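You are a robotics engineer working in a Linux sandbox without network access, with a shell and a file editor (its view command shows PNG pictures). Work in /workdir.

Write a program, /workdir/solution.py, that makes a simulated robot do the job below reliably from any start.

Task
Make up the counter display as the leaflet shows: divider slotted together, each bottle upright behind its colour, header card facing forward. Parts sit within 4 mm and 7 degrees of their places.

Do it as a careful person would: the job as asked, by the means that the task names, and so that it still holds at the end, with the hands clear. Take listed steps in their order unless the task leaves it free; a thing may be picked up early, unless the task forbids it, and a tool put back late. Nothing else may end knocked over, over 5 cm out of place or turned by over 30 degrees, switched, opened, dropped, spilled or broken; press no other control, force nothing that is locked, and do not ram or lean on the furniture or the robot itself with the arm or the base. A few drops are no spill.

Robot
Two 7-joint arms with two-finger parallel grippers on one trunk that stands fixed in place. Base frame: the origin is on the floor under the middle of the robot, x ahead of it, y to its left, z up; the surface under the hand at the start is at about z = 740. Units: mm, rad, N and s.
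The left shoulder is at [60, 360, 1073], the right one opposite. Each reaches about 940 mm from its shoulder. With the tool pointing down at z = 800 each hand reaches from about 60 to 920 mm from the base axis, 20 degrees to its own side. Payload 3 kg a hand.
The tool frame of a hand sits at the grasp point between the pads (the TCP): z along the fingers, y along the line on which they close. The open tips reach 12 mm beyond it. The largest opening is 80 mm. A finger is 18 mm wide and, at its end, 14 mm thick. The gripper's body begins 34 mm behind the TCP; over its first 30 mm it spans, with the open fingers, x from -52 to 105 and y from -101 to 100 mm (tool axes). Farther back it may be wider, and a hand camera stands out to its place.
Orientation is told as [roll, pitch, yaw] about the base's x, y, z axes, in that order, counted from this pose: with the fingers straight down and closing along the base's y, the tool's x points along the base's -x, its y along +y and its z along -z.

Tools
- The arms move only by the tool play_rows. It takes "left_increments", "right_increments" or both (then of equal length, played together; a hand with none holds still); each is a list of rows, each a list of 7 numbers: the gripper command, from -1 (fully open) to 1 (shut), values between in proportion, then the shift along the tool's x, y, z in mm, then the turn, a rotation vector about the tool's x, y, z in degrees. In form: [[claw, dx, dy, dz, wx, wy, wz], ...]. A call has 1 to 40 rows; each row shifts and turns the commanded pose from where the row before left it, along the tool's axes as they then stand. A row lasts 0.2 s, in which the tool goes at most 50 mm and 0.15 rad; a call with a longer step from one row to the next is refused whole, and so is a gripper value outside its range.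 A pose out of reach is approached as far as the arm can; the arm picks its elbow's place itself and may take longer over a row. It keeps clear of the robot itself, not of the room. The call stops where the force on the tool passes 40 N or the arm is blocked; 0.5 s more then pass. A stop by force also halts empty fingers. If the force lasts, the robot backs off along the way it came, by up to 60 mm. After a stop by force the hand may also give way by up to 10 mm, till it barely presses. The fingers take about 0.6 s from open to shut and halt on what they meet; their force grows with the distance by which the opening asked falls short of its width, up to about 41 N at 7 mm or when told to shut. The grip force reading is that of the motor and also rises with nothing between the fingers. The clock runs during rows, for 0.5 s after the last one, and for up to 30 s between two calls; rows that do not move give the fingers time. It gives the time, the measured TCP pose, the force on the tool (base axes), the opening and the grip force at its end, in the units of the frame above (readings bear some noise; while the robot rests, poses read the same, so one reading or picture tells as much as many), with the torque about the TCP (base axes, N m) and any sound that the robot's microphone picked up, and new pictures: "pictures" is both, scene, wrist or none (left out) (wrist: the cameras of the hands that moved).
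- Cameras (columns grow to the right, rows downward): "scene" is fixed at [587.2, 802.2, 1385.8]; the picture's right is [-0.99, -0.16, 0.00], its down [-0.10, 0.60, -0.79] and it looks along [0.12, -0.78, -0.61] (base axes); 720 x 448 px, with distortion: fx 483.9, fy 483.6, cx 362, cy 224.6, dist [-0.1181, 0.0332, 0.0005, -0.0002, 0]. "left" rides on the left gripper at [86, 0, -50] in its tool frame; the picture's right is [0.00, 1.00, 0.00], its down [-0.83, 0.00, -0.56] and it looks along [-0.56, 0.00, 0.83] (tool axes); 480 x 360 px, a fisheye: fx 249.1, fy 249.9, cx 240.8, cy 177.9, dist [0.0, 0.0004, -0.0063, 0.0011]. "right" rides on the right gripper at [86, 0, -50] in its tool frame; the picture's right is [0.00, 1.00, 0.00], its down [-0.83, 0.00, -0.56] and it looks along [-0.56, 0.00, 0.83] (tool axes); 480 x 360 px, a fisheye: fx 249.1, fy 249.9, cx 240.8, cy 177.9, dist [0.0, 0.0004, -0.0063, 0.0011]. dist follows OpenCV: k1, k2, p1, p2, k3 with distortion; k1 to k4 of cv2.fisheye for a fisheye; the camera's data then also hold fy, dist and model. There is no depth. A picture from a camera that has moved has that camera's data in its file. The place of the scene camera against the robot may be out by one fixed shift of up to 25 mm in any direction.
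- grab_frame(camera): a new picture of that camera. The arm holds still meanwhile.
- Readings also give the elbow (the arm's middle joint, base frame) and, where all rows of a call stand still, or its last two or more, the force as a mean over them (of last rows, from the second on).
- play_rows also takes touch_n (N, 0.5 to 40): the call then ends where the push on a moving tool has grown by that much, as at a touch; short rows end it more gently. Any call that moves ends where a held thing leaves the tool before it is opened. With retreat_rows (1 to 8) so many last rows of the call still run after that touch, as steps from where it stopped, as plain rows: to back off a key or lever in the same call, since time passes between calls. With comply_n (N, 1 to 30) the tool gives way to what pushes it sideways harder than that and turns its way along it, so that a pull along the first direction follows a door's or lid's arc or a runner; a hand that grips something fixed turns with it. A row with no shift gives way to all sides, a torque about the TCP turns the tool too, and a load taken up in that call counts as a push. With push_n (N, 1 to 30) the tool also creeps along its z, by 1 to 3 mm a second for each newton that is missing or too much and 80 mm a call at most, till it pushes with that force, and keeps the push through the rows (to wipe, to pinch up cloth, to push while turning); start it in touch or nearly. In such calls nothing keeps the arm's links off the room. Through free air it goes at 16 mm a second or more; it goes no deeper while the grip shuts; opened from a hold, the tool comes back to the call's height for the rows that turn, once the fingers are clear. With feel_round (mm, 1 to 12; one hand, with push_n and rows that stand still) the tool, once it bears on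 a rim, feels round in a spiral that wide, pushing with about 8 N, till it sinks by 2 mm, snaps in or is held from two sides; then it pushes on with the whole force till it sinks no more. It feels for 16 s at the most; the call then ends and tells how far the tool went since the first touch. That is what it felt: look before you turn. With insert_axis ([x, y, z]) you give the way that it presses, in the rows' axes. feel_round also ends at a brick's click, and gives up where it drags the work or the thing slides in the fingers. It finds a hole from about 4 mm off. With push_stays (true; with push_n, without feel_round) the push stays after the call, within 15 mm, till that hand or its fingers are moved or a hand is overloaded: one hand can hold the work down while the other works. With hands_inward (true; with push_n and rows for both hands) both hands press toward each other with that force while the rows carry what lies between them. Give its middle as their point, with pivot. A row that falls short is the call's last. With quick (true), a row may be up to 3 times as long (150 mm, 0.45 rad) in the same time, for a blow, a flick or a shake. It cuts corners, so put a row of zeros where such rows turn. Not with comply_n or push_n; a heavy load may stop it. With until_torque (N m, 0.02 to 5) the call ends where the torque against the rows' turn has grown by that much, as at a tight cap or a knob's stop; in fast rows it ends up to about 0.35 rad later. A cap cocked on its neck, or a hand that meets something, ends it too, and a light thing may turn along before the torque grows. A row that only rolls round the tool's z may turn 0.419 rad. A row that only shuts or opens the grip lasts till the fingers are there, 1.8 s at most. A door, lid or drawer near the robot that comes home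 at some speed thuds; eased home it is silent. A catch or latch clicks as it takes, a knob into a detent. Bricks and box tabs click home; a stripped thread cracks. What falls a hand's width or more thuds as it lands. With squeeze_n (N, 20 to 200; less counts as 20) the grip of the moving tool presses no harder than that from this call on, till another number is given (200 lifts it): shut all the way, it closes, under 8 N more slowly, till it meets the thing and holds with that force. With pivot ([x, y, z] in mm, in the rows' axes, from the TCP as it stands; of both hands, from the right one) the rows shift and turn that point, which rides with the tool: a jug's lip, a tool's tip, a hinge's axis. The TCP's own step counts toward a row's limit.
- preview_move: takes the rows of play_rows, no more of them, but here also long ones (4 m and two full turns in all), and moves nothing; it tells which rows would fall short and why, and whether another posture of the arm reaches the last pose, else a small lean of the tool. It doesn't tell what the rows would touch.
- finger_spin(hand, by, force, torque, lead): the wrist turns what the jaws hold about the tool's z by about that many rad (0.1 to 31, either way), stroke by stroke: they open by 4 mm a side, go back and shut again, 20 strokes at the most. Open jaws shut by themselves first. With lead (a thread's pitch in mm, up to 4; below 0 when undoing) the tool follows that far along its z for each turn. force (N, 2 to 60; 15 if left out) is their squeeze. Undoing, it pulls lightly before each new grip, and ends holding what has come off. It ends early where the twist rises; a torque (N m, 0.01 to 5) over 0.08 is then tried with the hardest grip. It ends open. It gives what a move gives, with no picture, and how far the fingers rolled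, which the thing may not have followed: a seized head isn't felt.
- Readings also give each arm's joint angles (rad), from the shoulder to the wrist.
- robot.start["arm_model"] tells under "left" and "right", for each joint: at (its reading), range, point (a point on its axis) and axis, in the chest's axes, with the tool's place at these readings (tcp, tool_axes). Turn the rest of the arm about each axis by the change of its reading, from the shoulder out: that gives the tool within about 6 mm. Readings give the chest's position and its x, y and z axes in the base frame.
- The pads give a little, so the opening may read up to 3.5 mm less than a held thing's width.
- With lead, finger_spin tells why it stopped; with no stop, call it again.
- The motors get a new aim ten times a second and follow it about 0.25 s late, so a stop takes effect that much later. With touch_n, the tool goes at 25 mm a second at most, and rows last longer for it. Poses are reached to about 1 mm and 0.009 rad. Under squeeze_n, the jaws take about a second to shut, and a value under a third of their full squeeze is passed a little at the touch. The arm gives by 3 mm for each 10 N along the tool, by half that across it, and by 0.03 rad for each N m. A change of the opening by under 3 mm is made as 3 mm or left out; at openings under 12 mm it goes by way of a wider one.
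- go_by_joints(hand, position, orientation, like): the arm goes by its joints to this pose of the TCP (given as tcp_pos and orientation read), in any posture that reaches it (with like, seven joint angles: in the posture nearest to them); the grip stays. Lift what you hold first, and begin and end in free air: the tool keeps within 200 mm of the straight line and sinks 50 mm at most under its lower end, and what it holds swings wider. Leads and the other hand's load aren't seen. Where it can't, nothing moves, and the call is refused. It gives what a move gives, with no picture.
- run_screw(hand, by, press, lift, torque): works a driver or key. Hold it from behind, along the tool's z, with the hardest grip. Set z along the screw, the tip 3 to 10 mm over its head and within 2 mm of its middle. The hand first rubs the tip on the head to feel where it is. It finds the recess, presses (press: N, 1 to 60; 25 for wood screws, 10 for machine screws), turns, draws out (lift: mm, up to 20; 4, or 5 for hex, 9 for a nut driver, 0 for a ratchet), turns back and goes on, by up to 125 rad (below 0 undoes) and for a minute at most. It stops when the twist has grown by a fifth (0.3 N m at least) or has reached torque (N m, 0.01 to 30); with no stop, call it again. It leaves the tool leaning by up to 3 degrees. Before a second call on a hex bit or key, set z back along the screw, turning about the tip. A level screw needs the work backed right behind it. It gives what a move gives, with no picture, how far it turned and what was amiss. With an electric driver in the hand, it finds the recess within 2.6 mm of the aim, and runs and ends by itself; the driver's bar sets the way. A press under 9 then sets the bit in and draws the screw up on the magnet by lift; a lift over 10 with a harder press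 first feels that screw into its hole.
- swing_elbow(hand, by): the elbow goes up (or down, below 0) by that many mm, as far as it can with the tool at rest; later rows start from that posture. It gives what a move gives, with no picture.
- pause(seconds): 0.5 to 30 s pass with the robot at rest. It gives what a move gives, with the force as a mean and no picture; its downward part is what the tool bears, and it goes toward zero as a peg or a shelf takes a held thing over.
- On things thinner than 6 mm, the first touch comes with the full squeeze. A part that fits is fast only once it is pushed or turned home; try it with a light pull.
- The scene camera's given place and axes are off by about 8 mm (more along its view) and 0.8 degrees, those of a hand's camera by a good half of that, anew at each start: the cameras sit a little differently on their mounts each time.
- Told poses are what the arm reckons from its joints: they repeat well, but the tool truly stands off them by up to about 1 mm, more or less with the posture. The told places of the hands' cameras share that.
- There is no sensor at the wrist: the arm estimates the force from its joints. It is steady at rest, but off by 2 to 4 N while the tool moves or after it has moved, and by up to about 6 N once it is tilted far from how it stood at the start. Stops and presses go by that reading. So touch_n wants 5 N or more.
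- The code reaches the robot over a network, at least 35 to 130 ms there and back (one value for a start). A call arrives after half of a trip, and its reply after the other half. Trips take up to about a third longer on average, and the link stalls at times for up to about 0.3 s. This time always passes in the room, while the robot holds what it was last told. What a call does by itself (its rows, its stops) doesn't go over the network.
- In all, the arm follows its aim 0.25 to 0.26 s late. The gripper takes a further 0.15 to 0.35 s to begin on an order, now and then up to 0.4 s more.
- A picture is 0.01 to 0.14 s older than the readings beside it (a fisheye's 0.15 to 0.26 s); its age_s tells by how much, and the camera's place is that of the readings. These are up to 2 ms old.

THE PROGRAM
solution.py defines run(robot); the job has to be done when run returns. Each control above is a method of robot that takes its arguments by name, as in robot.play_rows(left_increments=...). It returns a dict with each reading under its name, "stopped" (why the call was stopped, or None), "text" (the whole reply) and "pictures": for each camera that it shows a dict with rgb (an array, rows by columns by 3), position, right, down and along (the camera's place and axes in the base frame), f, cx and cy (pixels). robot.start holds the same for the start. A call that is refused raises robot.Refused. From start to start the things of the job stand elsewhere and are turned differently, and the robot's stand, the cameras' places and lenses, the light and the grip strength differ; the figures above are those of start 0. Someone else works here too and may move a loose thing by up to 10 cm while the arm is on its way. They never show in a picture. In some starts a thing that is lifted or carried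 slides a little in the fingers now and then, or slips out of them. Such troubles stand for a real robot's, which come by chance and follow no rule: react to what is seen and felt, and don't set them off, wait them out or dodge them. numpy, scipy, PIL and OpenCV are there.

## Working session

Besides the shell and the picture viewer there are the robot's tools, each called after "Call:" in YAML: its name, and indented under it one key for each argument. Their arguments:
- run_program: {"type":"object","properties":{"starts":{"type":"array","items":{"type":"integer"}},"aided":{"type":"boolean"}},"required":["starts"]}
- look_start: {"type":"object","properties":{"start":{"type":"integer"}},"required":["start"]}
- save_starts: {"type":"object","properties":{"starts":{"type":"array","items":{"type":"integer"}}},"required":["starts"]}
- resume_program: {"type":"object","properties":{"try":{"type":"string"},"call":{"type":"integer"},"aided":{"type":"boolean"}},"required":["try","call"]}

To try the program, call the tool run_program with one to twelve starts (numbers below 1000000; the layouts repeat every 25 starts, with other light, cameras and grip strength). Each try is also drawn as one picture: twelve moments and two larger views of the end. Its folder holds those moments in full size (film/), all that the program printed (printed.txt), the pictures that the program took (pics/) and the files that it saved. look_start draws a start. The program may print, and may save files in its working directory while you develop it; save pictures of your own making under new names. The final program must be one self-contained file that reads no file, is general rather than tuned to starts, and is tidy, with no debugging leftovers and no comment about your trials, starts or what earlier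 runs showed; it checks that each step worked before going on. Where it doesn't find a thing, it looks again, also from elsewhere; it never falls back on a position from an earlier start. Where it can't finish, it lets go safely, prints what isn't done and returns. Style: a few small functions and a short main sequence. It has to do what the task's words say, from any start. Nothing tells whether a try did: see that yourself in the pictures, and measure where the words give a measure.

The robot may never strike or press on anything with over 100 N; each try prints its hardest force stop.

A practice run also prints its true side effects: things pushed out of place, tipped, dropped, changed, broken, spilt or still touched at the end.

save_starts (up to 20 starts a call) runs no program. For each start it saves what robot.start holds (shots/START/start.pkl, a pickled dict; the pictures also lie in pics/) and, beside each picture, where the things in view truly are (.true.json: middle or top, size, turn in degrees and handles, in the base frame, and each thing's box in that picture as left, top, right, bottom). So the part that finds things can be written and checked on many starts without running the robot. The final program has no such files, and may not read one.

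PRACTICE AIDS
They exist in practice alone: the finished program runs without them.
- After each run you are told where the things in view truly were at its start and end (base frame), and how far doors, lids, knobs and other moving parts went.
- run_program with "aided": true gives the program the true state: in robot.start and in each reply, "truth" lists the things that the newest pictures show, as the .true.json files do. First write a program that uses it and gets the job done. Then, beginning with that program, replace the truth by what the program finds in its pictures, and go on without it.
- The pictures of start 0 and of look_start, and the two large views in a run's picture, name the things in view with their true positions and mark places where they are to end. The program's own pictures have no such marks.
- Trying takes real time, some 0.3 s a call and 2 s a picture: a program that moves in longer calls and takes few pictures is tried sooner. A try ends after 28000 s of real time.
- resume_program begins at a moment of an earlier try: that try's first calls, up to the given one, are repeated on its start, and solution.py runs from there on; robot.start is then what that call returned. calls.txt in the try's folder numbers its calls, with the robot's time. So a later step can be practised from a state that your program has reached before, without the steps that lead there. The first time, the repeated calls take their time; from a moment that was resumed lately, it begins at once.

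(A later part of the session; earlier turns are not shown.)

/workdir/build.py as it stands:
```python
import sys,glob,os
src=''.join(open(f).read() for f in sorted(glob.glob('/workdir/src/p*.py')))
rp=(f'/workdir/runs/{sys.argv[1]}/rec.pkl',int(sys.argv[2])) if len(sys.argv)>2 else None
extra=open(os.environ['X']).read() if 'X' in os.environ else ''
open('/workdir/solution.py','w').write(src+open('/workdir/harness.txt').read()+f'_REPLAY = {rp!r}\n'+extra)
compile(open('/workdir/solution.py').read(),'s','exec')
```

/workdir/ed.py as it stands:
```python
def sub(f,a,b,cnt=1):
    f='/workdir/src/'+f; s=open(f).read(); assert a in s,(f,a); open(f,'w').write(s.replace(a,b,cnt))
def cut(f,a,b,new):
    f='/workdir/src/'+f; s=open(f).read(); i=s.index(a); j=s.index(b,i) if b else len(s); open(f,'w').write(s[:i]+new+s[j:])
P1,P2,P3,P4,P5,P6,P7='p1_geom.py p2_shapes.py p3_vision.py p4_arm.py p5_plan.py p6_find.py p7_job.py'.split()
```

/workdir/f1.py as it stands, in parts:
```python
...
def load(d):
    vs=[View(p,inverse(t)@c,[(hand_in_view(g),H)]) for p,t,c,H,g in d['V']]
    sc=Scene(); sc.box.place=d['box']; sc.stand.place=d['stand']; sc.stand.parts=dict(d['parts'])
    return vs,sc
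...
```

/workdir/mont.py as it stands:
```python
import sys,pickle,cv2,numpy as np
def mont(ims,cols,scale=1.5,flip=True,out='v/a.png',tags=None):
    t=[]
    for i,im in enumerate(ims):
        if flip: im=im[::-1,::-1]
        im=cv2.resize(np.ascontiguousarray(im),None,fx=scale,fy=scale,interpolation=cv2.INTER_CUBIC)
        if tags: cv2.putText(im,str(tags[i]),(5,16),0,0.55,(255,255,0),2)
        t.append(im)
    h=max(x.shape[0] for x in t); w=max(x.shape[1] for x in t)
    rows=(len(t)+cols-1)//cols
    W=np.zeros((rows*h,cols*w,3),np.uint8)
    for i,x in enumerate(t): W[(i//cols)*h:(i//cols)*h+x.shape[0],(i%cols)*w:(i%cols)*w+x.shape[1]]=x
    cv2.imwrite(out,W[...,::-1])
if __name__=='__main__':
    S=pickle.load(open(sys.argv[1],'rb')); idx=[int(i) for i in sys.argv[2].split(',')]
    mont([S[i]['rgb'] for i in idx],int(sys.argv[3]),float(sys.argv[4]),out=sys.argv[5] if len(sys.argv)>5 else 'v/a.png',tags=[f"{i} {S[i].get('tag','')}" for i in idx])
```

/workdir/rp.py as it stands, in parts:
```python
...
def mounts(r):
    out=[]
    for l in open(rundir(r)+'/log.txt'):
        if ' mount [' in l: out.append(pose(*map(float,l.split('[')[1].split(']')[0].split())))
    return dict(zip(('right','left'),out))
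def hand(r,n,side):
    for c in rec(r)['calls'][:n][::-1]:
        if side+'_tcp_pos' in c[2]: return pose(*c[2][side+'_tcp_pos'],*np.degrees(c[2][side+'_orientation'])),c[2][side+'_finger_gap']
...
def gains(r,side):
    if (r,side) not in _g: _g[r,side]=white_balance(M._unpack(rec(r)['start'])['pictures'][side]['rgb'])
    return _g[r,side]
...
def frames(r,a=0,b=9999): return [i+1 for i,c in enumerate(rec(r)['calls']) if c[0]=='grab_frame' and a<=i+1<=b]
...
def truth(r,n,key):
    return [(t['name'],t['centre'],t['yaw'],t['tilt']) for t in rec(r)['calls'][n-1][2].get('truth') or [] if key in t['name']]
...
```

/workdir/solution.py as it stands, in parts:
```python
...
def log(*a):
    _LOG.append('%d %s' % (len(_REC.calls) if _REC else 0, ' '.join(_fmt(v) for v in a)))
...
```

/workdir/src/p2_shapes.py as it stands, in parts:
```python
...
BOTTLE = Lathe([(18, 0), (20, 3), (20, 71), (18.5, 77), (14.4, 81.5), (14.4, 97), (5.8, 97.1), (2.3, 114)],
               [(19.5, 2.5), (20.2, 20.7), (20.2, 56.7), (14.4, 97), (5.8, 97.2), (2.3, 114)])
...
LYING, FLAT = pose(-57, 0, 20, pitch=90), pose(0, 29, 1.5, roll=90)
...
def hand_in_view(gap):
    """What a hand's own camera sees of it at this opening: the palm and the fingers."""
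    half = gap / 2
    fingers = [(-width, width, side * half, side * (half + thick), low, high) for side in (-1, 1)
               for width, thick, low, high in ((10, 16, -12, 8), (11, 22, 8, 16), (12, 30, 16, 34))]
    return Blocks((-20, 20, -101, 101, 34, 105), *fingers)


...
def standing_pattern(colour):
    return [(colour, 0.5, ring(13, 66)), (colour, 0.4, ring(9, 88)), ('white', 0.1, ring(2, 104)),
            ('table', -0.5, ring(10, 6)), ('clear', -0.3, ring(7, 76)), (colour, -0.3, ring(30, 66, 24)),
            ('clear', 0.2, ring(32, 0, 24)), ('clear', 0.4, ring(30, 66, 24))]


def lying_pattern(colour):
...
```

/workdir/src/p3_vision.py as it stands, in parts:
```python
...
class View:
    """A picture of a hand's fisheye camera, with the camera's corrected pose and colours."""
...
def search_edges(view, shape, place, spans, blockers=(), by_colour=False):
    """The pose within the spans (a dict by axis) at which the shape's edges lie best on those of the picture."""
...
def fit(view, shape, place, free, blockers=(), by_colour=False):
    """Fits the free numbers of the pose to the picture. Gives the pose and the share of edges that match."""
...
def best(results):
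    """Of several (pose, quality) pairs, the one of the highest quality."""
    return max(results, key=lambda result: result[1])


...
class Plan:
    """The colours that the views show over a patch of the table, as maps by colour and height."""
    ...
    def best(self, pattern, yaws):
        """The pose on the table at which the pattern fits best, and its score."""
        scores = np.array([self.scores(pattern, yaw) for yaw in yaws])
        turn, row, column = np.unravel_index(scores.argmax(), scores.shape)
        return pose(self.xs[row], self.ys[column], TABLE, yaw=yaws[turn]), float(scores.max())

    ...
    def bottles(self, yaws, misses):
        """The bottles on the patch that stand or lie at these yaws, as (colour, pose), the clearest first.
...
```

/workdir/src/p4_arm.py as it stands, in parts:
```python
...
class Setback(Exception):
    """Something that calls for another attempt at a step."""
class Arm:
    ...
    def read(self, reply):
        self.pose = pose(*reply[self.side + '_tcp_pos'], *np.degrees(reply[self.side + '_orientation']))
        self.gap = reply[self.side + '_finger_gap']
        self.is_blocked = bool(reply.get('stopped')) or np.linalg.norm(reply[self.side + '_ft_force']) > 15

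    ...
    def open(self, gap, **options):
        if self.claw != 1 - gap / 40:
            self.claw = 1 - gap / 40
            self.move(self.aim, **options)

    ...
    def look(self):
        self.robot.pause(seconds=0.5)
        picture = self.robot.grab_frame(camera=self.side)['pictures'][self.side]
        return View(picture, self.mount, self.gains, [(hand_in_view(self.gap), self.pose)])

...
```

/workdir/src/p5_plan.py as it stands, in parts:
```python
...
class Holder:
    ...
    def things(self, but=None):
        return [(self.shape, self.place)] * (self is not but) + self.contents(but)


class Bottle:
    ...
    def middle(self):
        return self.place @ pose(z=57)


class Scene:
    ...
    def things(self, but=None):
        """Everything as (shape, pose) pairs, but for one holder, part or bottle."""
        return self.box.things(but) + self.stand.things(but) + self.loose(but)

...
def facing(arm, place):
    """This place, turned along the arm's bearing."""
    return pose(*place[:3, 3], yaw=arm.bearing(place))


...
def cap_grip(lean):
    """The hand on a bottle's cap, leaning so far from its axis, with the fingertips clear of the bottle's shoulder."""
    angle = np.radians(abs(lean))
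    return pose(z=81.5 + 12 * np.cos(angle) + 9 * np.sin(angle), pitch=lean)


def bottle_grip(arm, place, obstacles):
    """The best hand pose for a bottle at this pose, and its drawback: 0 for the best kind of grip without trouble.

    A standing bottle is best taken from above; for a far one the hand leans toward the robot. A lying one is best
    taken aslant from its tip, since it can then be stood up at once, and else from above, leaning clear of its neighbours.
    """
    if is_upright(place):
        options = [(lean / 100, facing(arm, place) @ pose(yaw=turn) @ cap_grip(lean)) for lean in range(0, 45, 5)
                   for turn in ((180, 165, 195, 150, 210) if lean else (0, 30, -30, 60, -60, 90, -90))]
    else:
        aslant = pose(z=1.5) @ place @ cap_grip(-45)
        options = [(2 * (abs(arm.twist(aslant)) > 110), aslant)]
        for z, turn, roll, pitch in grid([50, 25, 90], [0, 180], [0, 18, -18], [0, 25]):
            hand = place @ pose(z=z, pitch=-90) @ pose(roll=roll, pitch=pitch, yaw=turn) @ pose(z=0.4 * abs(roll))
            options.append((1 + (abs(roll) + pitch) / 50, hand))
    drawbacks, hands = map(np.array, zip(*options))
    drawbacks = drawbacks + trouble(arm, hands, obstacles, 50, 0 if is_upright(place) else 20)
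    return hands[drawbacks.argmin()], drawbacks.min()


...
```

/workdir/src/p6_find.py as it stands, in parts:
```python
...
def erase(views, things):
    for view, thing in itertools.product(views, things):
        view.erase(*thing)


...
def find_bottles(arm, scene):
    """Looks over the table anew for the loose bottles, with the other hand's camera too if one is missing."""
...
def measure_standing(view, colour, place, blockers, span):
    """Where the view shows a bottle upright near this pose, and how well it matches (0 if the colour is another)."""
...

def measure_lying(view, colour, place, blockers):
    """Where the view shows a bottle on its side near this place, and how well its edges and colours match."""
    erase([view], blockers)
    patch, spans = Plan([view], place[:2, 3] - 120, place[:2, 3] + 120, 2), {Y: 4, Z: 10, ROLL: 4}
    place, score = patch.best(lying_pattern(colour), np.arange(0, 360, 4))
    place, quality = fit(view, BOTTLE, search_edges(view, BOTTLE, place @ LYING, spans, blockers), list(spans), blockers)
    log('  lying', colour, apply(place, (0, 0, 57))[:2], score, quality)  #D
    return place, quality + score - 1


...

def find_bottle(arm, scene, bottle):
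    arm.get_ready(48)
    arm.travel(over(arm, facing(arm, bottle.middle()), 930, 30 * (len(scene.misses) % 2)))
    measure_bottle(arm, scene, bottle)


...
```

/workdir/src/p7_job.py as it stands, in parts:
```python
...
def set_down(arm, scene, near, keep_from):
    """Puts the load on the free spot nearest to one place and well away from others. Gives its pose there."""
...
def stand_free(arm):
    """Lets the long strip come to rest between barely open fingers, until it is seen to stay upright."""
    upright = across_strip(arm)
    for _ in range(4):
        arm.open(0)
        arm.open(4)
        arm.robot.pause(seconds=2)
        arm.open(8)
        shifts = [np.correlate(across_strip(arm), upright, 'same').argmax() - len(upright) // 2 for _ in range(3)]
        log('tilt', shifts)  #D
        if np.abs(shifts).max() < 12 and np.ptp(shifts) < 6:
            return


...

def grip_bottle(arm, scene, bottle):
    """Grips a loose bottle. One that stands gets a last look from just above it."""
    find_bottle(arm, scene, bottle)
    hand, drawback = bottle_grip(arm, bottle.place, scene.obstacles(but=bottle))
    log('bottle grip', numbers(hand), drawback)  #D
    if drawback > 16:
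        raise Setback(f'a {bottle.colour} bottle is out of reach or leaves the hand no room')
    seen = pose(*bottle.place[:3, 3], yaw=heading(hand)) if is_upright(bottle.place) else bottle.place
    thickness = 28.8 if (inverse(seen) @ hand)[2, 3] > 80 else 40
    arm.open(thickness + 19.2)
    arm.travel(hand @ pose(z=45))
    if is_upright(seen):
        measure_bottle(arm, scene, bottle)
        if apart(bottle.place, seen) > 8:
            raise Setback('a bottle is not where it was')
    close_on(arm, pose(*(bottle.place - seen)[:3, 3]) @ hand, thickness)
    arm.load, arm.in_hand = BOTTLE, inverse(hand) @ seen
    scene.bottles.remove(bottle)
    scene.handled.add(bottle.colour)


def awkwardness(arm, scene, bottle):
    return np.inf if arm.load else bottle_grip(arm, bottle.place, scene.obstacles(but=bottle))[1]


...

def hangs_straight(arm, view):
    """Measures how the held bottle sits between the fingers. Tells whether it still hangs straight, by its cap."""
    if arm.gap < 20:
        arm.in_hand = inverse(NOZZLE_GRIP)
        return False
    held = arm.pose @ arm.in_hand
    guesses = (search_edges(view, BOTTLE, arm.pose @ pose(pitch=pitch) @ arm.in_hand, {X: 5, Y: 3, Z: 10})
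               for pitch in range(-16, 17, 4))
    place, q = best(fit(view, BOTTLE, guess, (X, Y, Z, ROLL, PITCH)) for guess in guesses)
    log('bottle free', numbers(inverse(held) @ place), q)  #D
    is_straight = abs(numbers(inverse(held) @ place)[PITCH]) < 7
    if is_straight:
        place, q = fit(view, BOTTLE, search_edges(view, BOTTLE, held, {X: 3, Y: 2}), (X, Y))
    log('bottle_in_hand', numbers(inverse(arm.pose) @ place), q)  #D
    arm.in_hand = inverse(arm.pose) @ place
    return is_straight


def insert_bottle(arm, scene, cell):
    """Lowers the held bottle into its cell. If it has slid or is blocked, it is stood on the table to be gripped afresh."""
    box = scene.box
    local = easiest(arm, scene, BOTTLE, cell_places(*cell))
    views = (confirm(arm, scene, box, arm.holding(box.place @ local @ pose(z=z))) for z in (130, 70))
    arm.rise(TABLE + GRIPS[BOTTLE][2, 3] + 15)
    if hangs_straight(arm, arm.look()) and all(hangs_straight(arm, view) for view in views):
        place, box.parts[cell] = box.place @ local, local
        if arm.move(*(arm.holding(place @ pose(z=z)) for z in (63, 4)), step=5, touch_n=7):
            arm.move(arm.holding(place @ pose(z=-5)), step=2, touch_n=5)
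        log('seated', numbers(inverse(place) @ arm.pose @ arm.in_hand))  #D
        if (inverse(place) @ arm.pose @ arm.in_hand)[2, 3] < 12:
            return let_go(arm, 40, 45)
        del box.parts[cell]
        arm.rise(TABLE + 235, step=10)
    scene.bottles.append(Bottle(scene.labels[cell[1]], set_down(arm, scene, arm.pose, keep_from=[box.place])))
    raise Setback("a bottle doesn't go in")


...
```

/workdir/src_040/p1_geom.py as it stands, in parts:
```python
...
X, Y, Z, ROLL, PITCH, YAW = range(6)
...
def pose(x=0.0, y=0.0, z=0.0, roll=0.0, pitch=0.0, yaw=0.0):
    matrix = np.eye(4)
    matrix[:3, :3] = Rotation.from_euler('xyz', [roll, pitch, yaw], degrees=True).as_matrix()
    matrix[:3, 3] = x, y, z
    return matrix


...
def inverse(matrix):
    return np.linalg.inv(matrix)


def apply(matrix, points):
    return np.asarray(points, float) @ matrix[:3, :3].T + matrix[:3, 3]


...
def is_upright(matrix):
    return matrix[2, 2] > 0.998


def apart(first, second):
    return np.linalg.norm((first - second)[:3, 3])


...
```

```bash
cd /workdir; cat > e10.py <<'E'
from ed import *
cut(P6,"def measure_lying(","def find_bottle(arm, scene, bottle):",'''def spot_bottle(view, colour, near, blockers):
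    """Where the view shows a bottle round this place, upright or on its side, and how well its edges and colours match."""
    erase([view], blockers)
    patch, spans = Plan([view], near[:2, 3] - 130, near[:2, 3] + 130, 2), {Y: 4, Z: 10, ROLL: 4}
    standing, first_score = patch.best(standing_pattern(colour), [0])
    standing, first = measure_standing(view, colour, standing, blockers, 8)
    lying, second_score = patch.best(lying_pattern(colour), np.arange(0, 360, 4))
    lying, second = fit(view, BOTTLE, search_edges(view, BOTTLE, lying @ LYING, spans, blockers), list(spans), blockers)
    log('  spot', colour, 'up', standing[:2, 3], first_score, first, 'lying', apply(lying, (0, 0, 57))[:2], second_score, second)  #D
    return best([(standing, first + first_score), (lying, second + second_score)])


def measure_bottle(arm, scene, bottle):
    """Measures a loose bottle from where the hand is."""
    view, blockers = arm.look(), scene.things(but=bottle)
    if is_upright(bottle.place):
        place, quality = measure_standing(view, bottle.colour, bottle.place, blockers, 14)
        if quality > 0.42:
            bottle.place = place
            return
    place, quality = spot_bottle(view, bottle.colour, bottle.middle(), blockers)
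    if quality < 1.52:
        scene.misses.append(bottle.place)
        find_bottles(arm, scene)
        raise Setback(f'a {bottle.colour} bottle is not where it was')
    bottle.place = place


''')
sub(P5,"options = [(lean / 100, facing(arm, place) @ pose(yaw=turn) @ cap_grip(lean)) for lean in range(0, 45, 5)\n                   for turn in","options = [(2 * (lean > 0) + lean / 100, facing(arm, place) @ pose(yaw=turn) @ cap_grip(lean))\n                   for lean in range(0, 45, 5)\n                   for turn in")
cut(P7,"    grip_bottle(arm, scene, bottle)\n    if not is_upright(arm.in_hand):","def hangs_straight(",'''    for _ in range(4):
        grip_bottle(arm, scene, bottle)
        if is_upright(arm.in_hand):
            return
        put_aside(arm, scene, bottle, bottle.middle(), keep_from=[scene.box.place])
    raise Setback(f"a {colour} bottle can't be gripped from above")


''')
sub(P7,'''    grip_bottle(arm, scene, bottle)
    bottle.place = set_down(arm, scene, near, keep_from)
    scene.bottles.append(bottle)
''','''    grip_bottle(arm, scene, bottle)
    put_aside(arm, scene, bottle, near, keep_from)
''')
sub(P7,"def awkwardness(",'''def put_aside(arm, scene, bottle, near, keep_from):
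    bottle.place = set_down(arm, scene, near, keep_from)
    scene.bottles.append(bottle)


def awkwardness(''')
sub(P7,"    scene.bottles.append(Bottle(scene.labels[cell[1]], set_down(arm, scene, arm.pose, keep_from=[box.place])))\n","    put_aside(arm, scene, Bottle(scene.labels[cell[1]], None), arm.pose, keep_from=[box.place])\n")
sub(P7,'''        if apart(bottle.place, seen) > 8:''','''        if apart(bottle.place, seen) > 8 or not is_upright(bottle.place):''')
E
python e10.py; python build.py; W=170 ./lg 041_start40 313 480 | grep -v -e "seen " | head -50;  W=170 ./lg 041_start38 319 400 | grep -v -e "seen " | head -40
```

```text
313 FORCED (0 2) (608.70 -50.80 987.50)
313   r [608.8 -50.3 907.5 0.0 0.0 -3.0] e [-0.1 -0.5 80.0 -0.1 -0.1 0.0] g 0.00 F (0.70 1.40 0.00) the held thing left the tool (forced)
313 SETBACK something slipped out of the right hand
358 confirm box [612.9 -21.3 -137.3] moved [0.2 1.4 0.7] 0.97
358   bottle orange [605.2 -52.4] 0.71 0.75
363   bottle blue [589.8 -266.1] 0.80 0.82
363 bottle grip [589.8 -266.1 833.5 0.0 0.0 10.1] 0.00
366   bottle blue [590.1 -266.3] 0.78 0.77
372 bottle free [-0.7 -0.3 0.2 -0.7 1.1 -0.0] 0.69
372 bottle_in_hand [0.7 0.7 -93.5 0.0 0.0 0.0] 0.64
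375 confirm box [612.7 -21.7 -137.2] moved [0.5 0.1 0.1] 0.97
375 bottle free [-1.8 -1.5 0.0 -0.8 1.0 -0.0] 0.74
375 bottle_in_hand [-0.1 0.1 -93.5 0.0 0.0 0.0] 0.57
378 confirm box [613.1 -21.6 -137.2] moved [-0.4 0.2 0.0] 0.98
378 bottle free [-1.5 0.1 -0.1 -0.7 1.4 -0.0] 0.74
378 bottle_in_hand [-0.2 1.0 -93.5 0.0 0.0 0.0] 0.63
379 seated [1.3 0.3 57.0 0.1 -0.3 -0.0]
380 set down [554.9 -236.0 833.5 0.0 0.0 -16.2]
384 SETBACK a bottle doesn't go in
390   bottle blue [552.5 -236.0] 0.79 0.75
390 bottle grip [552.5 -236.0 833.5 0.0 0.0 14.1] 0.00
393   bottle blue [552.1 -236.4] 0.79 0.75
399 bottle free [0.6 0.2 -0.0 -0.6 0.4 0.0] 0.79
399 bottle_in_hand [0.9 0.8 -93.5 -0.0 0.0 0.0] 0.70
402 confirm box [612.9 -21.5 -137.2] moved [0.1 -0.1 -0.0] 0.98
402 bottle free [-0.1 -1.0 -0.5 -0.7 0.4 0.0] 0.76
402 bottle_in_hand [1.0 0.3 -93.5 -0.0 0.0 0.0] 0.68
405 confirm box [613.2 -21.5 -137.2] moved [-0.2 0.1 0.1] 0.98
405 bottle free [-1.4 -0.2 -0.0 -0.6 1.2 -0.0] 0.78
405 bottle_in_hand [0.7 0.9 -93.5 -0.0 0.0 0.0] 0.69
406 seated [1.3 0.5 57.6 0.2 -0.2 0.0]
407 set down [554.1 -235.6 833.5 0.0 0.0 -16.2]
411 SETBACK a bottle doesn't go in
417   bottle blue [551.5 -236.7] 0.78 0.76
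417 bottle grip [551.5 -236.7 833.5 0.0 0.0 14.1] 0.00
420   bottle blue [551.3 -236.8] 0.76 0.75
426 bottle free [0.9 0.4 -1.8 -0.5 0.5 -0.0] 0.78
426 bottle_in_hand [0.6 0.7 -93.5 -0.0 0.0 0.0] 0.56
429 confirm box [612.9 -21.5 -137.2] moved [0.2 -0.2 -0.0] 0.97
429 bottle free [-0.1 -0.7 -1.3 -0.5 0.8 -0.0] 0.72
429 bottle_in_hand [0.4 0.6 -93.5 0.0 0.0 0.0] 0.58
432 confirm box [613.2 -21.8 -137.1] moved [-0.1 0.4 0.0] 0.98
432 bottle free [-0.3 -0.5 -1.1 -0.5 0.9 -0.0] 0.80
432 bottle_in_hand [0.3 0.5 -93.5 -0.0 0.0 0.0] 0.59
433 seated [1.3 0.8 57.9 0.3 -0.2 -0.0]
434 set down [554.6 -235.4 833.5 0.0 0.0 -16.2]
438 SETBACK a bottle doesn't go in
444   bottle blue [552.7 -236.0] 0.77 0.75
444 bottle grip [552.7 -236.0 833.5 0.0 0.0 14.1] 0.00
447   bottle blue [552.7 -236.3] 0.79 0.75
319 FORCED (0 2) (621.70 -165.60 928.70)
319   r [614.9 -47.4 967.5 0.0 0.0 -27.5] e [60.7 -101.7 -38.8 0.2 -0.1 17.4] g 0.00 F (0.40 -0.10 0.40) the held thing left the tool (forced)
319 SETBACK something slipped out of the right hand
344   lying orange [600.1 -185.5] 1.39 0.68
344 bottle grip [601.2 -192.4 760.0 0.0 0.0 99.2] 1.00
353 SETBACK a grip missed
359   lying orange [680.1 -171.5] 1.12 0.52
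359 bottle grip [660.0 -197.6 760.0 0.0 0.0 52.4] 1.00
367 SETBACK a grip missed
372   lying orange [694.9 -153.2] 1.38 0.57
372 bottle grip [675.4 -178.6 760.0 0.0 0.0 52.5] 1.00
379 set down [621.4 -278.1 760.0 0.0 0.0 145.6]
389   lying orange [607.5 -268.7] 1.32 0.47
389 bottle grip [574.7 -246.9 761.5 0.0 45.0 146.4] 0.00
397 SETBACK a grip missed
```

```bash
cd /workdir; W=150 ./lg 041_start38 344 397 all | grep -v -e "seen " -e swing | awk '$1<=368 || $1>=389' | cut -c1-150; grep -c "doesn't go in" runs/0[23]*/log.txt | grep -v ":0"; python -c "
from rp import *
r='041_start38'
for n in frames(r,340,410): print(n,[t[1:] for t in truth(r,n,'orange display') if t[3]>20])"
```

```text
344   lying orange [600.1 -185.5] 1.39 0.68
344 bottle grip [601.2 -192.4 760.0 0.0 0.0 99.2] 1.00
345   r [599.9 -190.1 930.2 0.0 0.0 17.5] e [-0.2 -0.1 0.4 0.0 0.0 -0.0] g 59.60 F (0.00 -0.90 0.70) 
346   r [599.9 -190.1 990.0 0.0 0.0 17.4] e [-0.6 -0.2 -0.3 0.0 0.0 -0.0] g 59.60 F (0.60 -0.40 0.20) 
348   r [601.2 -192.4 805.0 0.0 0.0 99.2] e [0.7 -0.7 -0.1 -0.2 -0.1 0.0] g 59.60 F (0.20 -1.10 1.30) 
349   r [601.2 -192.4 805.0 0.0 0.0 99.2] e [0.6 -0.5 0.0 -0.2 -0.1 -0.1] g 59.60 F (-0.10 -0.80 1.00) 
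350   r [601.2 -192.4 760.0 0.0 0.0 99.2] e [0.4 -1.1 0.1 -0.2 -0.1 -0.1] g 59.60 F (1.00 0.10 0.30) 
351   r [601.5 -192.3 760.0 -0.1 -0.0 99.1] e [0.3 -0.3 -0.2 -0.2 -0.1 -0.1] g 0.00 F (0.60 -0.40 0.00) 
352   r [601.6 -192.2 760.0 -0.1 -0.1 99.1] e [0.2 -0.3 -0.2 -0.1 -0.1 -0.1] g 59.40 F (0.60 -0.40 0.00) 
353   r [601.4 -192.2 805.0 -0.0 -0.0 99.2] e [0.1 -0.0 0.3 -0.2 -0.1 -0.1] g 59.40 F (-0.40 0.00 -0.60) 
353 SETBACK a grip missed
354   r [601.4 -192.2 990.0 -0.1 -0.1 99.1] e [0.3 -0.2 0.2 -0.1 -0.1 -0.1] g 59.40 F (0.10 -0.50 0.40) 
355   r [601.4 -192.1 990.1 -0.1 -0.1 99.1] e [0.2 -0.0 -0.1 -0.1 -0.0 -0.1] g 48.40 F (-0.30 -0.10 1.20) 
357   r [600.1 -185.5 930.0 0.0 0.0 17.9] e [0.3 0.1 0.1 0.0 0.0 0.1] g 48.40 F (-0.30 -0.40 0.30) 
359   lying orange [680.1 -171.5] 1.12 0.52
359 bottle grip [660.0 -197.6 760.0 0.0 0.0 52.4] 1.00
360   r [600.2 -185.5 990.0 0.0 0.0 17.9] e [-0.3 -0.3 -0.6 0.0 0.0 0.1] g 48.40 F (0.90 0.60 -1.20) 
362   r [660.0 -197.6 805.0 0.0 0.0 52.4] e [-0.2 -1.3 0.0 0.1 0.0 -0.1] g 48.40 F (-0.50 -0.60 0.30) 
363   r [660.0 -197.6 805.0 0.0 0.0 52.4] e [-0.4 -0.9 -0.2 0.1 0.1 -0.1] g 48.40 F (-0.30 -0.80 0.50) 
364   r [660.0 -197.6 760.0 0.0 0.0 52.4] e [-0.1 -0.2 -0.5 -0.3 0.0 -0.1] g 48.40 F (-0.50 0.00 1.00) 
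365   r [660.0 -197.7 759.9 -0.1 0.0 52.4] e [-0.2 -0.1 -0.4 -0.2 0.0 -0.1] g 37.80 F (-0.50 -0.10 1.00) 
366   r [660.0 -197.7 759.8 -0.1 -0.0 52.4] e [-0.2 -0.1 -0.4 -0.2 0.0 -0.0] g 48.00 F (-0.40 0.00 1.00) 
367   r [660.2 -197.8 805.0 0.0 -0.0 52.4] e [-1.0 -0.3 0.2 0.1 0.1 -0.1] g 48.00 F (-0.10 -0.80 -0.40) 
367 SETBACK a grip missed
368   r [660.1 -198.1 990.0 0.1 0.0 52.4] e [-0.6 -0.6 0.6 0.1 0.1 -0.0] g 48.00 F (1.20 0.00 1.40) 
389   lying orange [607.5 -268.7] 1.32 0.47
389 bottle grip [574.7 -246.9 761.5 0.0 45.0 146.4] 0.00
390   r [594.7 -259.9 990.0 0.1 0.0 10.5] e [-0.2 0.1 -0.1 0.3 0.1 -0.2] g 48.00 F (0.30 -1.00 -0.20) 
392   r [548.2 -229.3 793.3 0.0 45.0 146.4] e [-0.1 -0.1 1.4 -0.1 -0.0 0.0] g 48.00 F (0.90 -0.40 -0.10) 
393   r [548.0 -229.2 793.6 0.0 45.0 146.4] e [-0.1 -0.1 1.1 -0.1 -0.0 0.0] g 48.00 F (0.90 -0.40 0.00) 
394   r [574.7 -246.9 761.5 0.0 45.0 146.4] e [-0.6 -0.5 0.6 0.3 0.0 -0.3] g 48.00 F (-0.60 -2.30 1.00) 
395   r [574.8 -246.8 761.7 0.0 45.0 146.3] e [-0.4 -0.3 0.5 0.2 0.0 -0.2] g 37.00 F (-0.50 -1.90 1.20) 
396   r [574.8 -246.7 761.9 0.0 45.0 146.2] e [-0.3 -0.2 0.4 0.2 0.0 -0.2] g 48.00 F (-0.70 -2.00 1.10) 
397   r [548.0 -229.2 793.6 -0.0 45.0 146.4] e [-0.1 1.0 0.6 -0.1 -0.0 0.0] g 48.00 F (0.00 -2.80 0.10) 
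397 SETBACK a grip missed
runs/022_start3/log.txt:1
runs/025_start8/log.txt:1
runs/037_start25/log.txt:1
runs/037_start45/log.txt:2
344 [([600.0, -185.0, 760.0], -171.0, 90)]
359 [([696.0, -152.0, 759.0], -38.0, 91)]
372 [([696.0, -152.0, 759.0], -39.0, 91)]
389 [([593.0, -258.0, 759.0], 54.0, 91)]
402 [([593.0, -258.0, 759.0], 55.0, 91)]
```

```bash
cd /workdir; cat > t52.py <<'E'
from rp import *
V=[]
for d in sorted(glob.glob('runs/04[01]*')):
    r=d.split('/')[1]; L=open(d+'/log.txt').read().split('\n'); done=set()
    for l in L:
        if '   bottle ' not in l and '   lying ' not in l: continue
        n=int(l.split()[0]); col=l.split()[2]
        if n in done: continue
        done.add(n)
        T=[t for t in truth(r,n,col+' display') if 700<t[1][2]<770 and t[3]>60]
        if not T: continue
        v=view(r,n)
        if not 920<v.hand[2,3]<940 or np.hypot(*(v.hand[:2,3]-T[0][1][:2]))>130: continue
        V.append((r,n,col,T[0][1][:2],v.lens,v.hand,v.gap,mounts(r)[v.side],gains(r,v.side)))
pickle.dump(V,open('lyv.pkl','wb')); print(len(V))
E
python t52.py; cat > t53.py <<'E'
from rp import *
V=pickle.load(open('lyv.pkl','rb')); last=None; E=[]
for r,n,col,c,pic,H,g,mt,gn in V:
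    if (r,c)==last: continue
    last=r,c
    v=View(pic,mt,gn,[(hand_in_view(g),H)]); c=np.array(c)
    p,s=Plan([v],c-130,c+130,2).best(lying_pattern(col),np.arange(0,360,4)); rot=inverse(p)[:2,:2]
    f,q=spot_bottle(v,col,pose(*c),()); e=rot@((f@pose(z=57))[:2,3]-c)
    print(r[:3]+r[9:],n,col[:2],'%.2f'%s,np.round(rot@(p[:2,3]-c)),e.round(1),'%.2f'%q,'' if np.abs(e).max()<3 else '<<<')
E
python t53.py
```

```text
49
04030 384 wh 1.44 [-6. -2.] [-1.8 -1. ] 2.14 
04030 403 wh 1.42 [-7. -0.] [ 2.1 -0.6] 1.93 
04030 612 or 1.44 [-4.  1.] [1.5 1.1] 2.04 
04031 439 bl 1.08 [ 4. -1.] [ 0.2 -0. ] 1.79 
04031 598 wh 1.35 [-8. -0.] [-0.4 -0.9] 1.99 
04031 617 wh 1.41 [-9. -1.] [ 0.5 -0. ] 2.05 
04031 889 or 1.45 [-6.  0.] [-1.4 -0. ] 2.27 
04031 907 or 1.42 [-7. -1.] [ 0.9 -0.6] 2.12 
04036 322 wh 1.37 [-8.  0.] [0.3 0.8] 1.89 
04038 370 wh 1.21 [0. 0.] [ 0.2 -0.7] 1.83 
04038 389 wh 1.40 [-10.   1.] [0.2 1.3] 1.92 
04038 485 pi 1.45 [0. 0.] [-0.8 -0.8] 2.17 
04128 325 wh 1.27 [ 0. -4.] [ 0.7 -2.1] 1.97 
04129 300 wh 1.34 [-1. -1.] [-0.2 -2.5] 1.93 
04129 317 wh 1.41 [-8. -1.] [0.3 1.1] 1.99 
04130 405 bl 1.39 [-8. -4.] [ 0.9 -2.4] 2.07 
04130 422 bl 1.36 [-7. -1.] [1.6 0.6] 2.01 
04130 766 bl 1.48 [0. 4.] [-1.7  2. ] 2.01 
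04130 783 bl 1.39 [-4.  2.] [1.3 0.7] 2.07 
04130 835 bl 1.23 [0. 0.] [0.7 0.7] 2.03 
04138 344 or 1.43 [-4. -1.] [-0.5 -0.2] 2.14 
04138 359 or 1.33 [ 3. -0.] [-4.1  0.7] 1.94 <<<
04138 389 or 1.37 [-7. -0.] [0.5 0.5] 2.00 
04139 364 bl 1.35 [-1.  2.] [-2.3  1.8] 1.94 
04139 381 bl 1.36 [-6. -0.] [ 1.2 -2. ] 2.02 
04140 607 wh 1.46 [-4.  1.] [-0.1 -0.3] 2.22 
04140 624 wh 1.40 [-9. -1.] [0.7 0.7] 1.98 
```

```bash
cd /workdir && ls && wc -l src/*.py && cat src/p1_geom.py src/p2*.py
```

```text
ba0.py
bots.pkl
build.py
cal10.pkl
cal4.npy
cards.pkl
core.py
dev.py
e1.py
e10.py
e2.py
e3.py
e4.py
e5.py
e6.py
e7.py
e8.py
e9.py
ed.py
ex1.py
ex2.py
ex3.py
ex4.py
ex5.py
ex6.py
f1.py
f2.py
fallen.pkl
far.pkl
far1.pkl
far2.pkl
far3.pkl
far4.pkl
harness.txt
lg
lib0.py
lib1.py
lyv.pkl
mk.py
mk2.py
mk3.py
mk4.py
mk5.py
mont.py
o0.txt
o1.txt
pics
rect.py
replay.py
rp.py
runs
shots
solution.py
src
src_020
src_025
src_026
src_031
src_036
src_040
st7.pkl
st_022_start7_680.pkl
st_031_start21_227.pkl
st_031_start9_211.pkl
st_041_start28_326.pkl
st_041_start30_622.pkl
st_041_start30_836.pkl
stands.pkl
start0
state.py
summ.py
sv
sv.py
sv2.pkl
t1.py
t10.py
t11.py
t12.py
t13.py
t14.py
t15.py
t16.py
t17.py
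t18.py
t19.py
t2.py
t20.py
t21.py
t22.py
t23.py
t24.py
t25.py
t26.py
t27.py
t3.py
t30.py
t31.py
t32.py
t33.py
t34.py
t35.py
t36.py
t37.py
t38.py
t39.py
t4.py
t40.py
t41.py
t42.py
t43.py
t44.py
t45.py
t46.py
t47.py
t48.py
t49.py
t5.py
t50.py
t51.py
t52.py
t53.py
t6.py
t7.py
t8.py
t9.py
t_a.py
t_b.py
t_c.py
tr.py
v
x1.txt
x2.txt
x3.txt
x4.txt
x5.txt
xc.txt
xd.txt
xs.txt
  153 src/p1_geom.py
   95 src/p2_shapes.py
  257 src/p3_vision.py
  185 src/p4_arm.py
  257 src/p5_plan.py
  303 src/p6_find.py
  575 src/p7_job.py
 1825 total
"""Makes up the counter display: divider, bottles behind their colours, header card.

Lengths are in mm and angles in degrees. Poses are 4 x 4 matrices. A hand's frame sits at its TCP
with z up along the wrist, y along the closing line and the camera on its -x side. A thing's frame
sits at the middle of its underside, with x along its length and its front toward -y.
"""
import contextlib
import itertools

import cv2
import numpy as np
from scipy.ndimage import maximum_filter1d, minimum_filter1d, uniform_filter1d
from scipy.optimize import least_squares
from scipy.spatial import KDTree
from scipy.spatial.transform import Rotation

TABLE = 740.0
X, Y, Z, ROLL, PITCH, YAW = range(6)
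ON_TABLE = (X, Y, YAW)


# ---------------------------------------------------------------- geometry

def pose(x=0.0, y=0.0, z=0.0, roll=0.0, pitch=0.0, yaw=0.0):
    matrix = np.eye(4)
    matrix[:3, :3] = Rotation.from_euler('xyz', [roll, pitch, yaw], degrees=True).as_matrix()
    matrix[:3, 3] = x, y, z
    return matrix


def numbers(matrix):
    """The arguments of pose() that give this matrix."""
    return np.r_[matrix[:3, 3], Rotation.from_matrix(matrix[:3, :3]).as_euler('xyz', degrees=True)]


def inverse(matrix):
    return np.linalg.inv(matrix)


def apply(matrix, points):
    return np.asarray(points, float) @ matrix[:3, :3].T + matrix[:3, 3]


def wrap(angle):
    return (angle + 180) % 360 - 180


def heading(matrix):
    """How far a pose, or each of several, is turned about the vertical, apart from its lean."""
    return np.degrees(np.arctan2(matrix[..., 1, 0] - matrix[..., 0, 1], matrix[..., 0, 0] + matrix[..., 1, 1]))


def is_upright(matrix):
    return matrix[2, 2] > 0.998


def apart(first, second):
    return np.linalg.norm((first - second)[:3, 3])


def at_height(matrix, height):
    return pose(z=height - matrix[2, 3]) @ matrix


def grid(*axes):
    return np.stack(np.meshgrid(*axes, indexing='ij'), -1).reshape(-1, len(axes)).astype(float)


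def ring(radius, height, count=12):
    angles = np.arange(count) * 2 * np.pi / count
    return np.c_[radius * np.cos(angles), radius * np.sin(angles), np.full(count, height)]


class Blocks:
    """A rigid shape made of blocks, each given as (x0, x1, y0, y1, z0, z1)."""

    def __init__(self, *blocks):
        limits = np.array(blocks, float).reshape(-1, 3, 2)
        self.low, self.high = limits.min(2), limits.max(2)
        self.points, self.tangents = self._edges()
        self.half_length = self.high[:, 0].max()

    def _edges(self, spacing=2.5):
        points, tangents = [], []
        for low, high, axis in ((*block, axis) for block in zip(self.low, self.high) for axis in range(3)):
            count = max(int((high[axis] - low[axis]) / spacing), 3)
            along = low[axis] + (np.arange(count) + 0.5) * (high[axis] - low[axis]) / count
            across = [k for k in range(3) if k != axis]
            nudges = np.insert(grid([-0.1, 0.1], [-0.1, 0.1]), axis, 0, 1)
            for corner in grid(*zip(low[across], high[across])):
                line = np.insert(np.tile(corner, (count, 1)), axis, along, 1)
                is_crease = sum(self.depth(line + nudge) > 0 for nudge in nudges) % 2 == 1
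                points.append(line[is_crease])
                tangents.append(np.tile(np.eye(3)[axis], (is_crease.sum(), 1)))
        return np.concatenate(points), np.concatenate(tangents)

    def depth(self, points):
        """How far each point lies inside the shape (below 0: outside)."""
        return np.minimum(points[..., None, :] - self.low, self.high - points[..., None, :]).min(-1).max(-1)

    def hides(self, eye, points, margin=-0.1):
        rays = (points - eye)[:, None, :] + 1e-9
        first, second = (self.low - margin - eye) / rays, (self.high + margin - eye) / rays
        enter, leave = np.minimum(first, second).max(2), np.maximum(first, second).min(2)
        return ((enter < leave) & (enter < 1) & (leave > 0)).any(1)

    def outline(self, eye):
        seen = ~self.hides(eye, self.points)
        return self.points[seen], self.tangents[seen]


class Lathe:
    """A round shape given by its profile of (radius, height) and the circles that show on it."""

    def __init__(self, profile, circles):
        self.profile = np.array(profile, float)
        self.circles = circles
        self.points = np.concatenate([ring(radius, height, 8) for radius, height in self.profile])

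    def hides(self, eye, points, margin=-0.3):
        heights = np.arange(0.5, self.profile[-1, 1], 1.5)
        radii = np.interp(heights, self.profile[:, 1], self.profile[:, 0]) + margin
        rays = points - eye
        share = (heights - eye[2]) / (rays[:, 2:] + 1e-9)
        off_axis = np.hypot(eye[0] + share * rays[:, :1], eye[1] + share * rays[:, 1:2])
        return ((off_axis < radii) & (share > 0) & (share < 1)).any(1)

    def outline(self, eye):
        points, tangents = [], []
        bearing, distance = np.arctan2(eye[1], eye[0]), np.hypot(eye[0], eye[1])
        for (r0, z0), (r1, z1) in zip(self.profile, self.profile[1:]):
            share = np.arange(1, z1 - z0 - 0.5, 1.5)[:, None] / max(z1 - z0, 1)
            cosine = (r0 + (r1 - r0) / max(z1 - z0, 1) * (eye[2] - z0)) / distance
            for side in (-1, 1) if abs(cosine) < 1 else ():
                angle = bearing + side * np.arccos(cosine)
                foot, top = (np.array([r * np.cos(angle), r * np.sin(angle), z]) for r, z in ((r0, z0), (r1, z1)))
                points.append(foot + share * (top - foot))
                tangents.append(np.tile((top - foot) / np.linalg.norm(top - foot), (len(share), 1)))
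        for index, (radius, height) in enumerate(self.profile[:-1]):
            circle = ring(radius, height, int(4 * radius))
            outward, above = circle[:, :2] @ eye[:2] / radius - radius, eye[2] - height
            (r0, z0), (r1, z1) = self.profile[index - 1] if index else (0, 0), self.profile[index + 1]
            is_rim = ((height - z0) * outward > (radius - r0) * above) != ((z1 - height) * outward > (r1 - radius) * above)
            points.append(circle[is_rim & (height > 70)])
            tangents.append(np.cross([0, 0, 1 / radius], points[-1]))
        for radius, height in self.circles:
            points.append(ring(radius, height, int(4 * radius)))
            tangents.append(np.cross([0, 0, 1 / radius], points[-1]))
        points, tangents = np.concatenate(points), np.concatenate(tangents)
        seen = ~self.hides(eye, points)
        return points[seen], tangents[seen]


# ---------------------------------------------------------------- the things and the hand

BOX = Blocks((-92.5, 92.5, -50.5, 50.5, 0, 4), (-92.5, 92.5, -50.5, -47.5, 0, 50), (-92.5, 92.5, 40.5, 43.5, 0, 50),
             (-92.5, -89.5, -50.5, 50.5, 0, 50), (89.5, 92.5, -50.5, 50.5, 0, 50), (-89.5, 89.5, 47.5, 50.5, 0, 62))
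FLOOR, RIM, MIDLINE, PITCH_OF_CELLS, POCKET = 4.0, 50.0, -3.5, 45.3, 45.5
COLUMNS = PITCH_OF_CELLS * np.array([-1.5, -0.5, 0.5, 1.5])
ROWS = MIDLINE + 22.75, MIDLINE - 22.75

SLOTS = -110, -55, 0, 55, 110
STAND = Blocks((-30, 30, -130, 130, 0, 8),
               *((-30, 30, y + side * 1.8, y + side * 9.5, 8, 24) for y in SLOTS for side in (-1, 1)))
SHORT = Blocks((-43, 43, -1.5, 1.5, 29, 58), (-43, -2, -1.5, 1.5, 0, 58), (2, 43, -1.5, 1.5, 0, 58))
LONG = Blocks((-88.5, 88.5, -1.5, 1.5, 0, 29),
              *((x0, x1, -1.5, 1.5, 0, 58) for x0, x1 in ((-88.5, -47.3), (-43.3, -2), (2, 43.3), (47.3, 88.5))))
HEADER = Blocks((-88.5, 88.5, -1.5, 1.5, 0, 170))
BOTTLE = Lathe([(18, 0), (20, 3), (20, 71), (18.5, 77), (14.4, 81.5), (14.4, 97), (5.8, 97.1), (2.3, 114)],
               [(19.5, 2.5), (20.2, 20.7), (20.2, 56.7), (14.4, 97), (5.8, 97.2), (2.3, 114)])
COLOURS = 'pink', 'white', 'orange', 'blue'
BOTTLE_COLOURS = *COLOURS, 'purple'

# Where each part stands in the stand, where it belongs in the box, and where the hand holds it.
# Cards are held deep between the fingers, so that they aren't lost if they slide.
CARDS = {'short strip 1': SHORT, 'short strip 2': SHORT, 'short strip 3': SHORT, 'long strip': LONG, 'header': HEADER}
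PLACES = {'long strip': pose(0, MIDLINE, FLOOR), 'header': pose(0, POCKET, FLOOR),
          'short strip 1': pose(0, MIDLINE, FLOOR, yaw=90),
          'short strip 2': pose(-PITCH_OF_CELLS, MIDLINE, FLOOR, yaw=90),
          'short strip 3': pose(PITCH_OF_CELLS, MIDLINE, FLOOR, yaw=90)}
GRIPS = {SHORT: pose(21, 0, 32), LONG: pose(56, 0, 32), HEADER: pose(-40, 0, 143), BOTTLE: pose(0, 0, 93.5)}
NOZZLE_GRIP = pose(0, 0, 110)

# A bottle on its side and a strip laid flat, in a frame on the table under their middle.
LYING, FLAT = pose(-57, 0, 20, pitch=90), pose(0, 29, 1.5, roll=90)

# The header stands too close behind the long strip for the hand. Slid aside, it rests with one corner on the table.
HEADER_ASIDE = pose(-30, SLOTS[4], 8, pitch=-3.3) @ pose(-50)

# The room that a hand needs on its way down, and the room that the box needs while it is slid.
HAND_ROOM = Blocks((-32, 32, -112, 112, 31, 400), (-44, 44, -112, 112, 42, 400), (0, 63, -34, 34, 42, 400),
                   (-116, 0, -31, 31, 30, 400), (-19, 19, -48, 48, -14, 400))
BOX_ROOM = Blocks((-104, 104, -62, 62, -200, 400))

# The room that a load needs on its way, also if it slides between the fingers and a card swings down.
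LOAD_ROOMS = {SHORT: Blocks((-75, 75, -18, 18, -62, 70)), LONG: Blocks((-115, 125, -18, 18, -136, 70)),
              HEADER: Blocks((-175, 130, -18, 18, -69, 180)), BOTTLE: Blocks((-44, 44, -34, 34, -20, 120))}


def hand_in_view(gap):
    """What a hand's own camera sees of it at this opening: the palm and the fingers."""
    half = gap / 2
    fingers = [(-width, width, side * half, side * (half + thick), low, high) for side in (-1, 1)
               for width, thick, low, high in ((10, 16, -12, 8), (11, 22, 8, 16), (12, 30, 16, 34))]
    return Blocks((-20, 20, -101, 101, 34, 105), *fingers)


def border(half_length, half_width, height):
    return np.r_[grid(np.arange(-half_length, half_length + 1, 8), [-half_width, half_width], [height]),
                 grid([-half_length, half_length], np.arange(-half_width, half_width + 1, 8), [height])]


# Colour patterns: (colour, weight, points at one height). A point is 'clear' if any view shows the table through it.
BOX_PATTERN = [*(('yellow', 0.5, grid(np.arange(-84, 85, 8), np.arange(-42, 43, 7), [z])) for z in (5, 45)),
               *(('yellow', -0.5, border(104, 62, z)) for z in (5, 45))]
STAND_PATTERN = [('brown', 0.25, grid(np.arange(-24, 25, 8), np.arange(-124, 101, 8), [5])),
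                 ('clear', 0.25, border(46, 146, 0)), ('brown', -0.15, border(42, 142, 5)),
                 ('brown', 0.1, grid(np.arange(-36, 37, 8), SLOTS[:3], [55])),
                 ('brown', -0.25, grid(np.arange(-36, 37, 8), SLOTS[:3], [130])),
                 ('brown', 0.08, grid(np.arange(-80, 81, 8), SLOTS[3:4], [55])),
                 ('yellow', 0.25, grid(np.arange(-80, 81, 8), SLOTS[4:], [75])),
                 ('white', 0.08, grid(np.arange(-80, 81, 8), SLOTS[4:], [160]))]


def standing_pattern(colour):
    return [(colour, 0.5, ring(13, 66)), (colour, 0.4, ring(9, 88)), ('white', 0.1, ring(2, 104)),
            ('table', -0.5, ring(10, 6)), ('clear', -0.3, ring(7, 76)), (colour, -0.3, ring(30, 66, 24)),
            ('clear', 0.2, ring(32, 0, 24)), ('clear', 0.4, ring(30, 66, 24))]


def lying_pattern(colour):
    def stripe(start, end):
        return grid(np.arange(start, end, 5), [-7, 0, 7], [26])

    def sides(margin):
        heights = np.r_[3, 9, 15, np.arange(33, 115 if margin > 0 else 97, 4)]
        radii = np.interp(heights, *BOTTLE.profile.T[::-1]) + margin
        return np.c_[np.tile(heights - 57, 2), np.r_[radii, -radii], np.full(2 * len(heights), 20)]

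    around = np.r_[sides(7), grid([-67], np.arange(-16, 17, 4), [20])]
    return [(colour, 0.25, stripe(-52, -41)), ('white', 0.2, stripe(-22, -6)), (colour, 0.5, stripe(6, 37)),
            ('table', -0.6, sides(-4)), ('clear', -0.2, sides(-9)), (colour, -0.3, around), ('clear', 0.55, around)]


def flat_pattern(strip):
    return [('brown', 0.5, grid(np.arange(6 - strip.half_length, strip.half_length - 5, 6), np.arange(-24, 25, 6), [3])),
            ('clear', 0.3, border(strip.half_length + 10, 39, 0)), ('brown', -0.3, border(strip.half_length + 10, 39, 0))]
```

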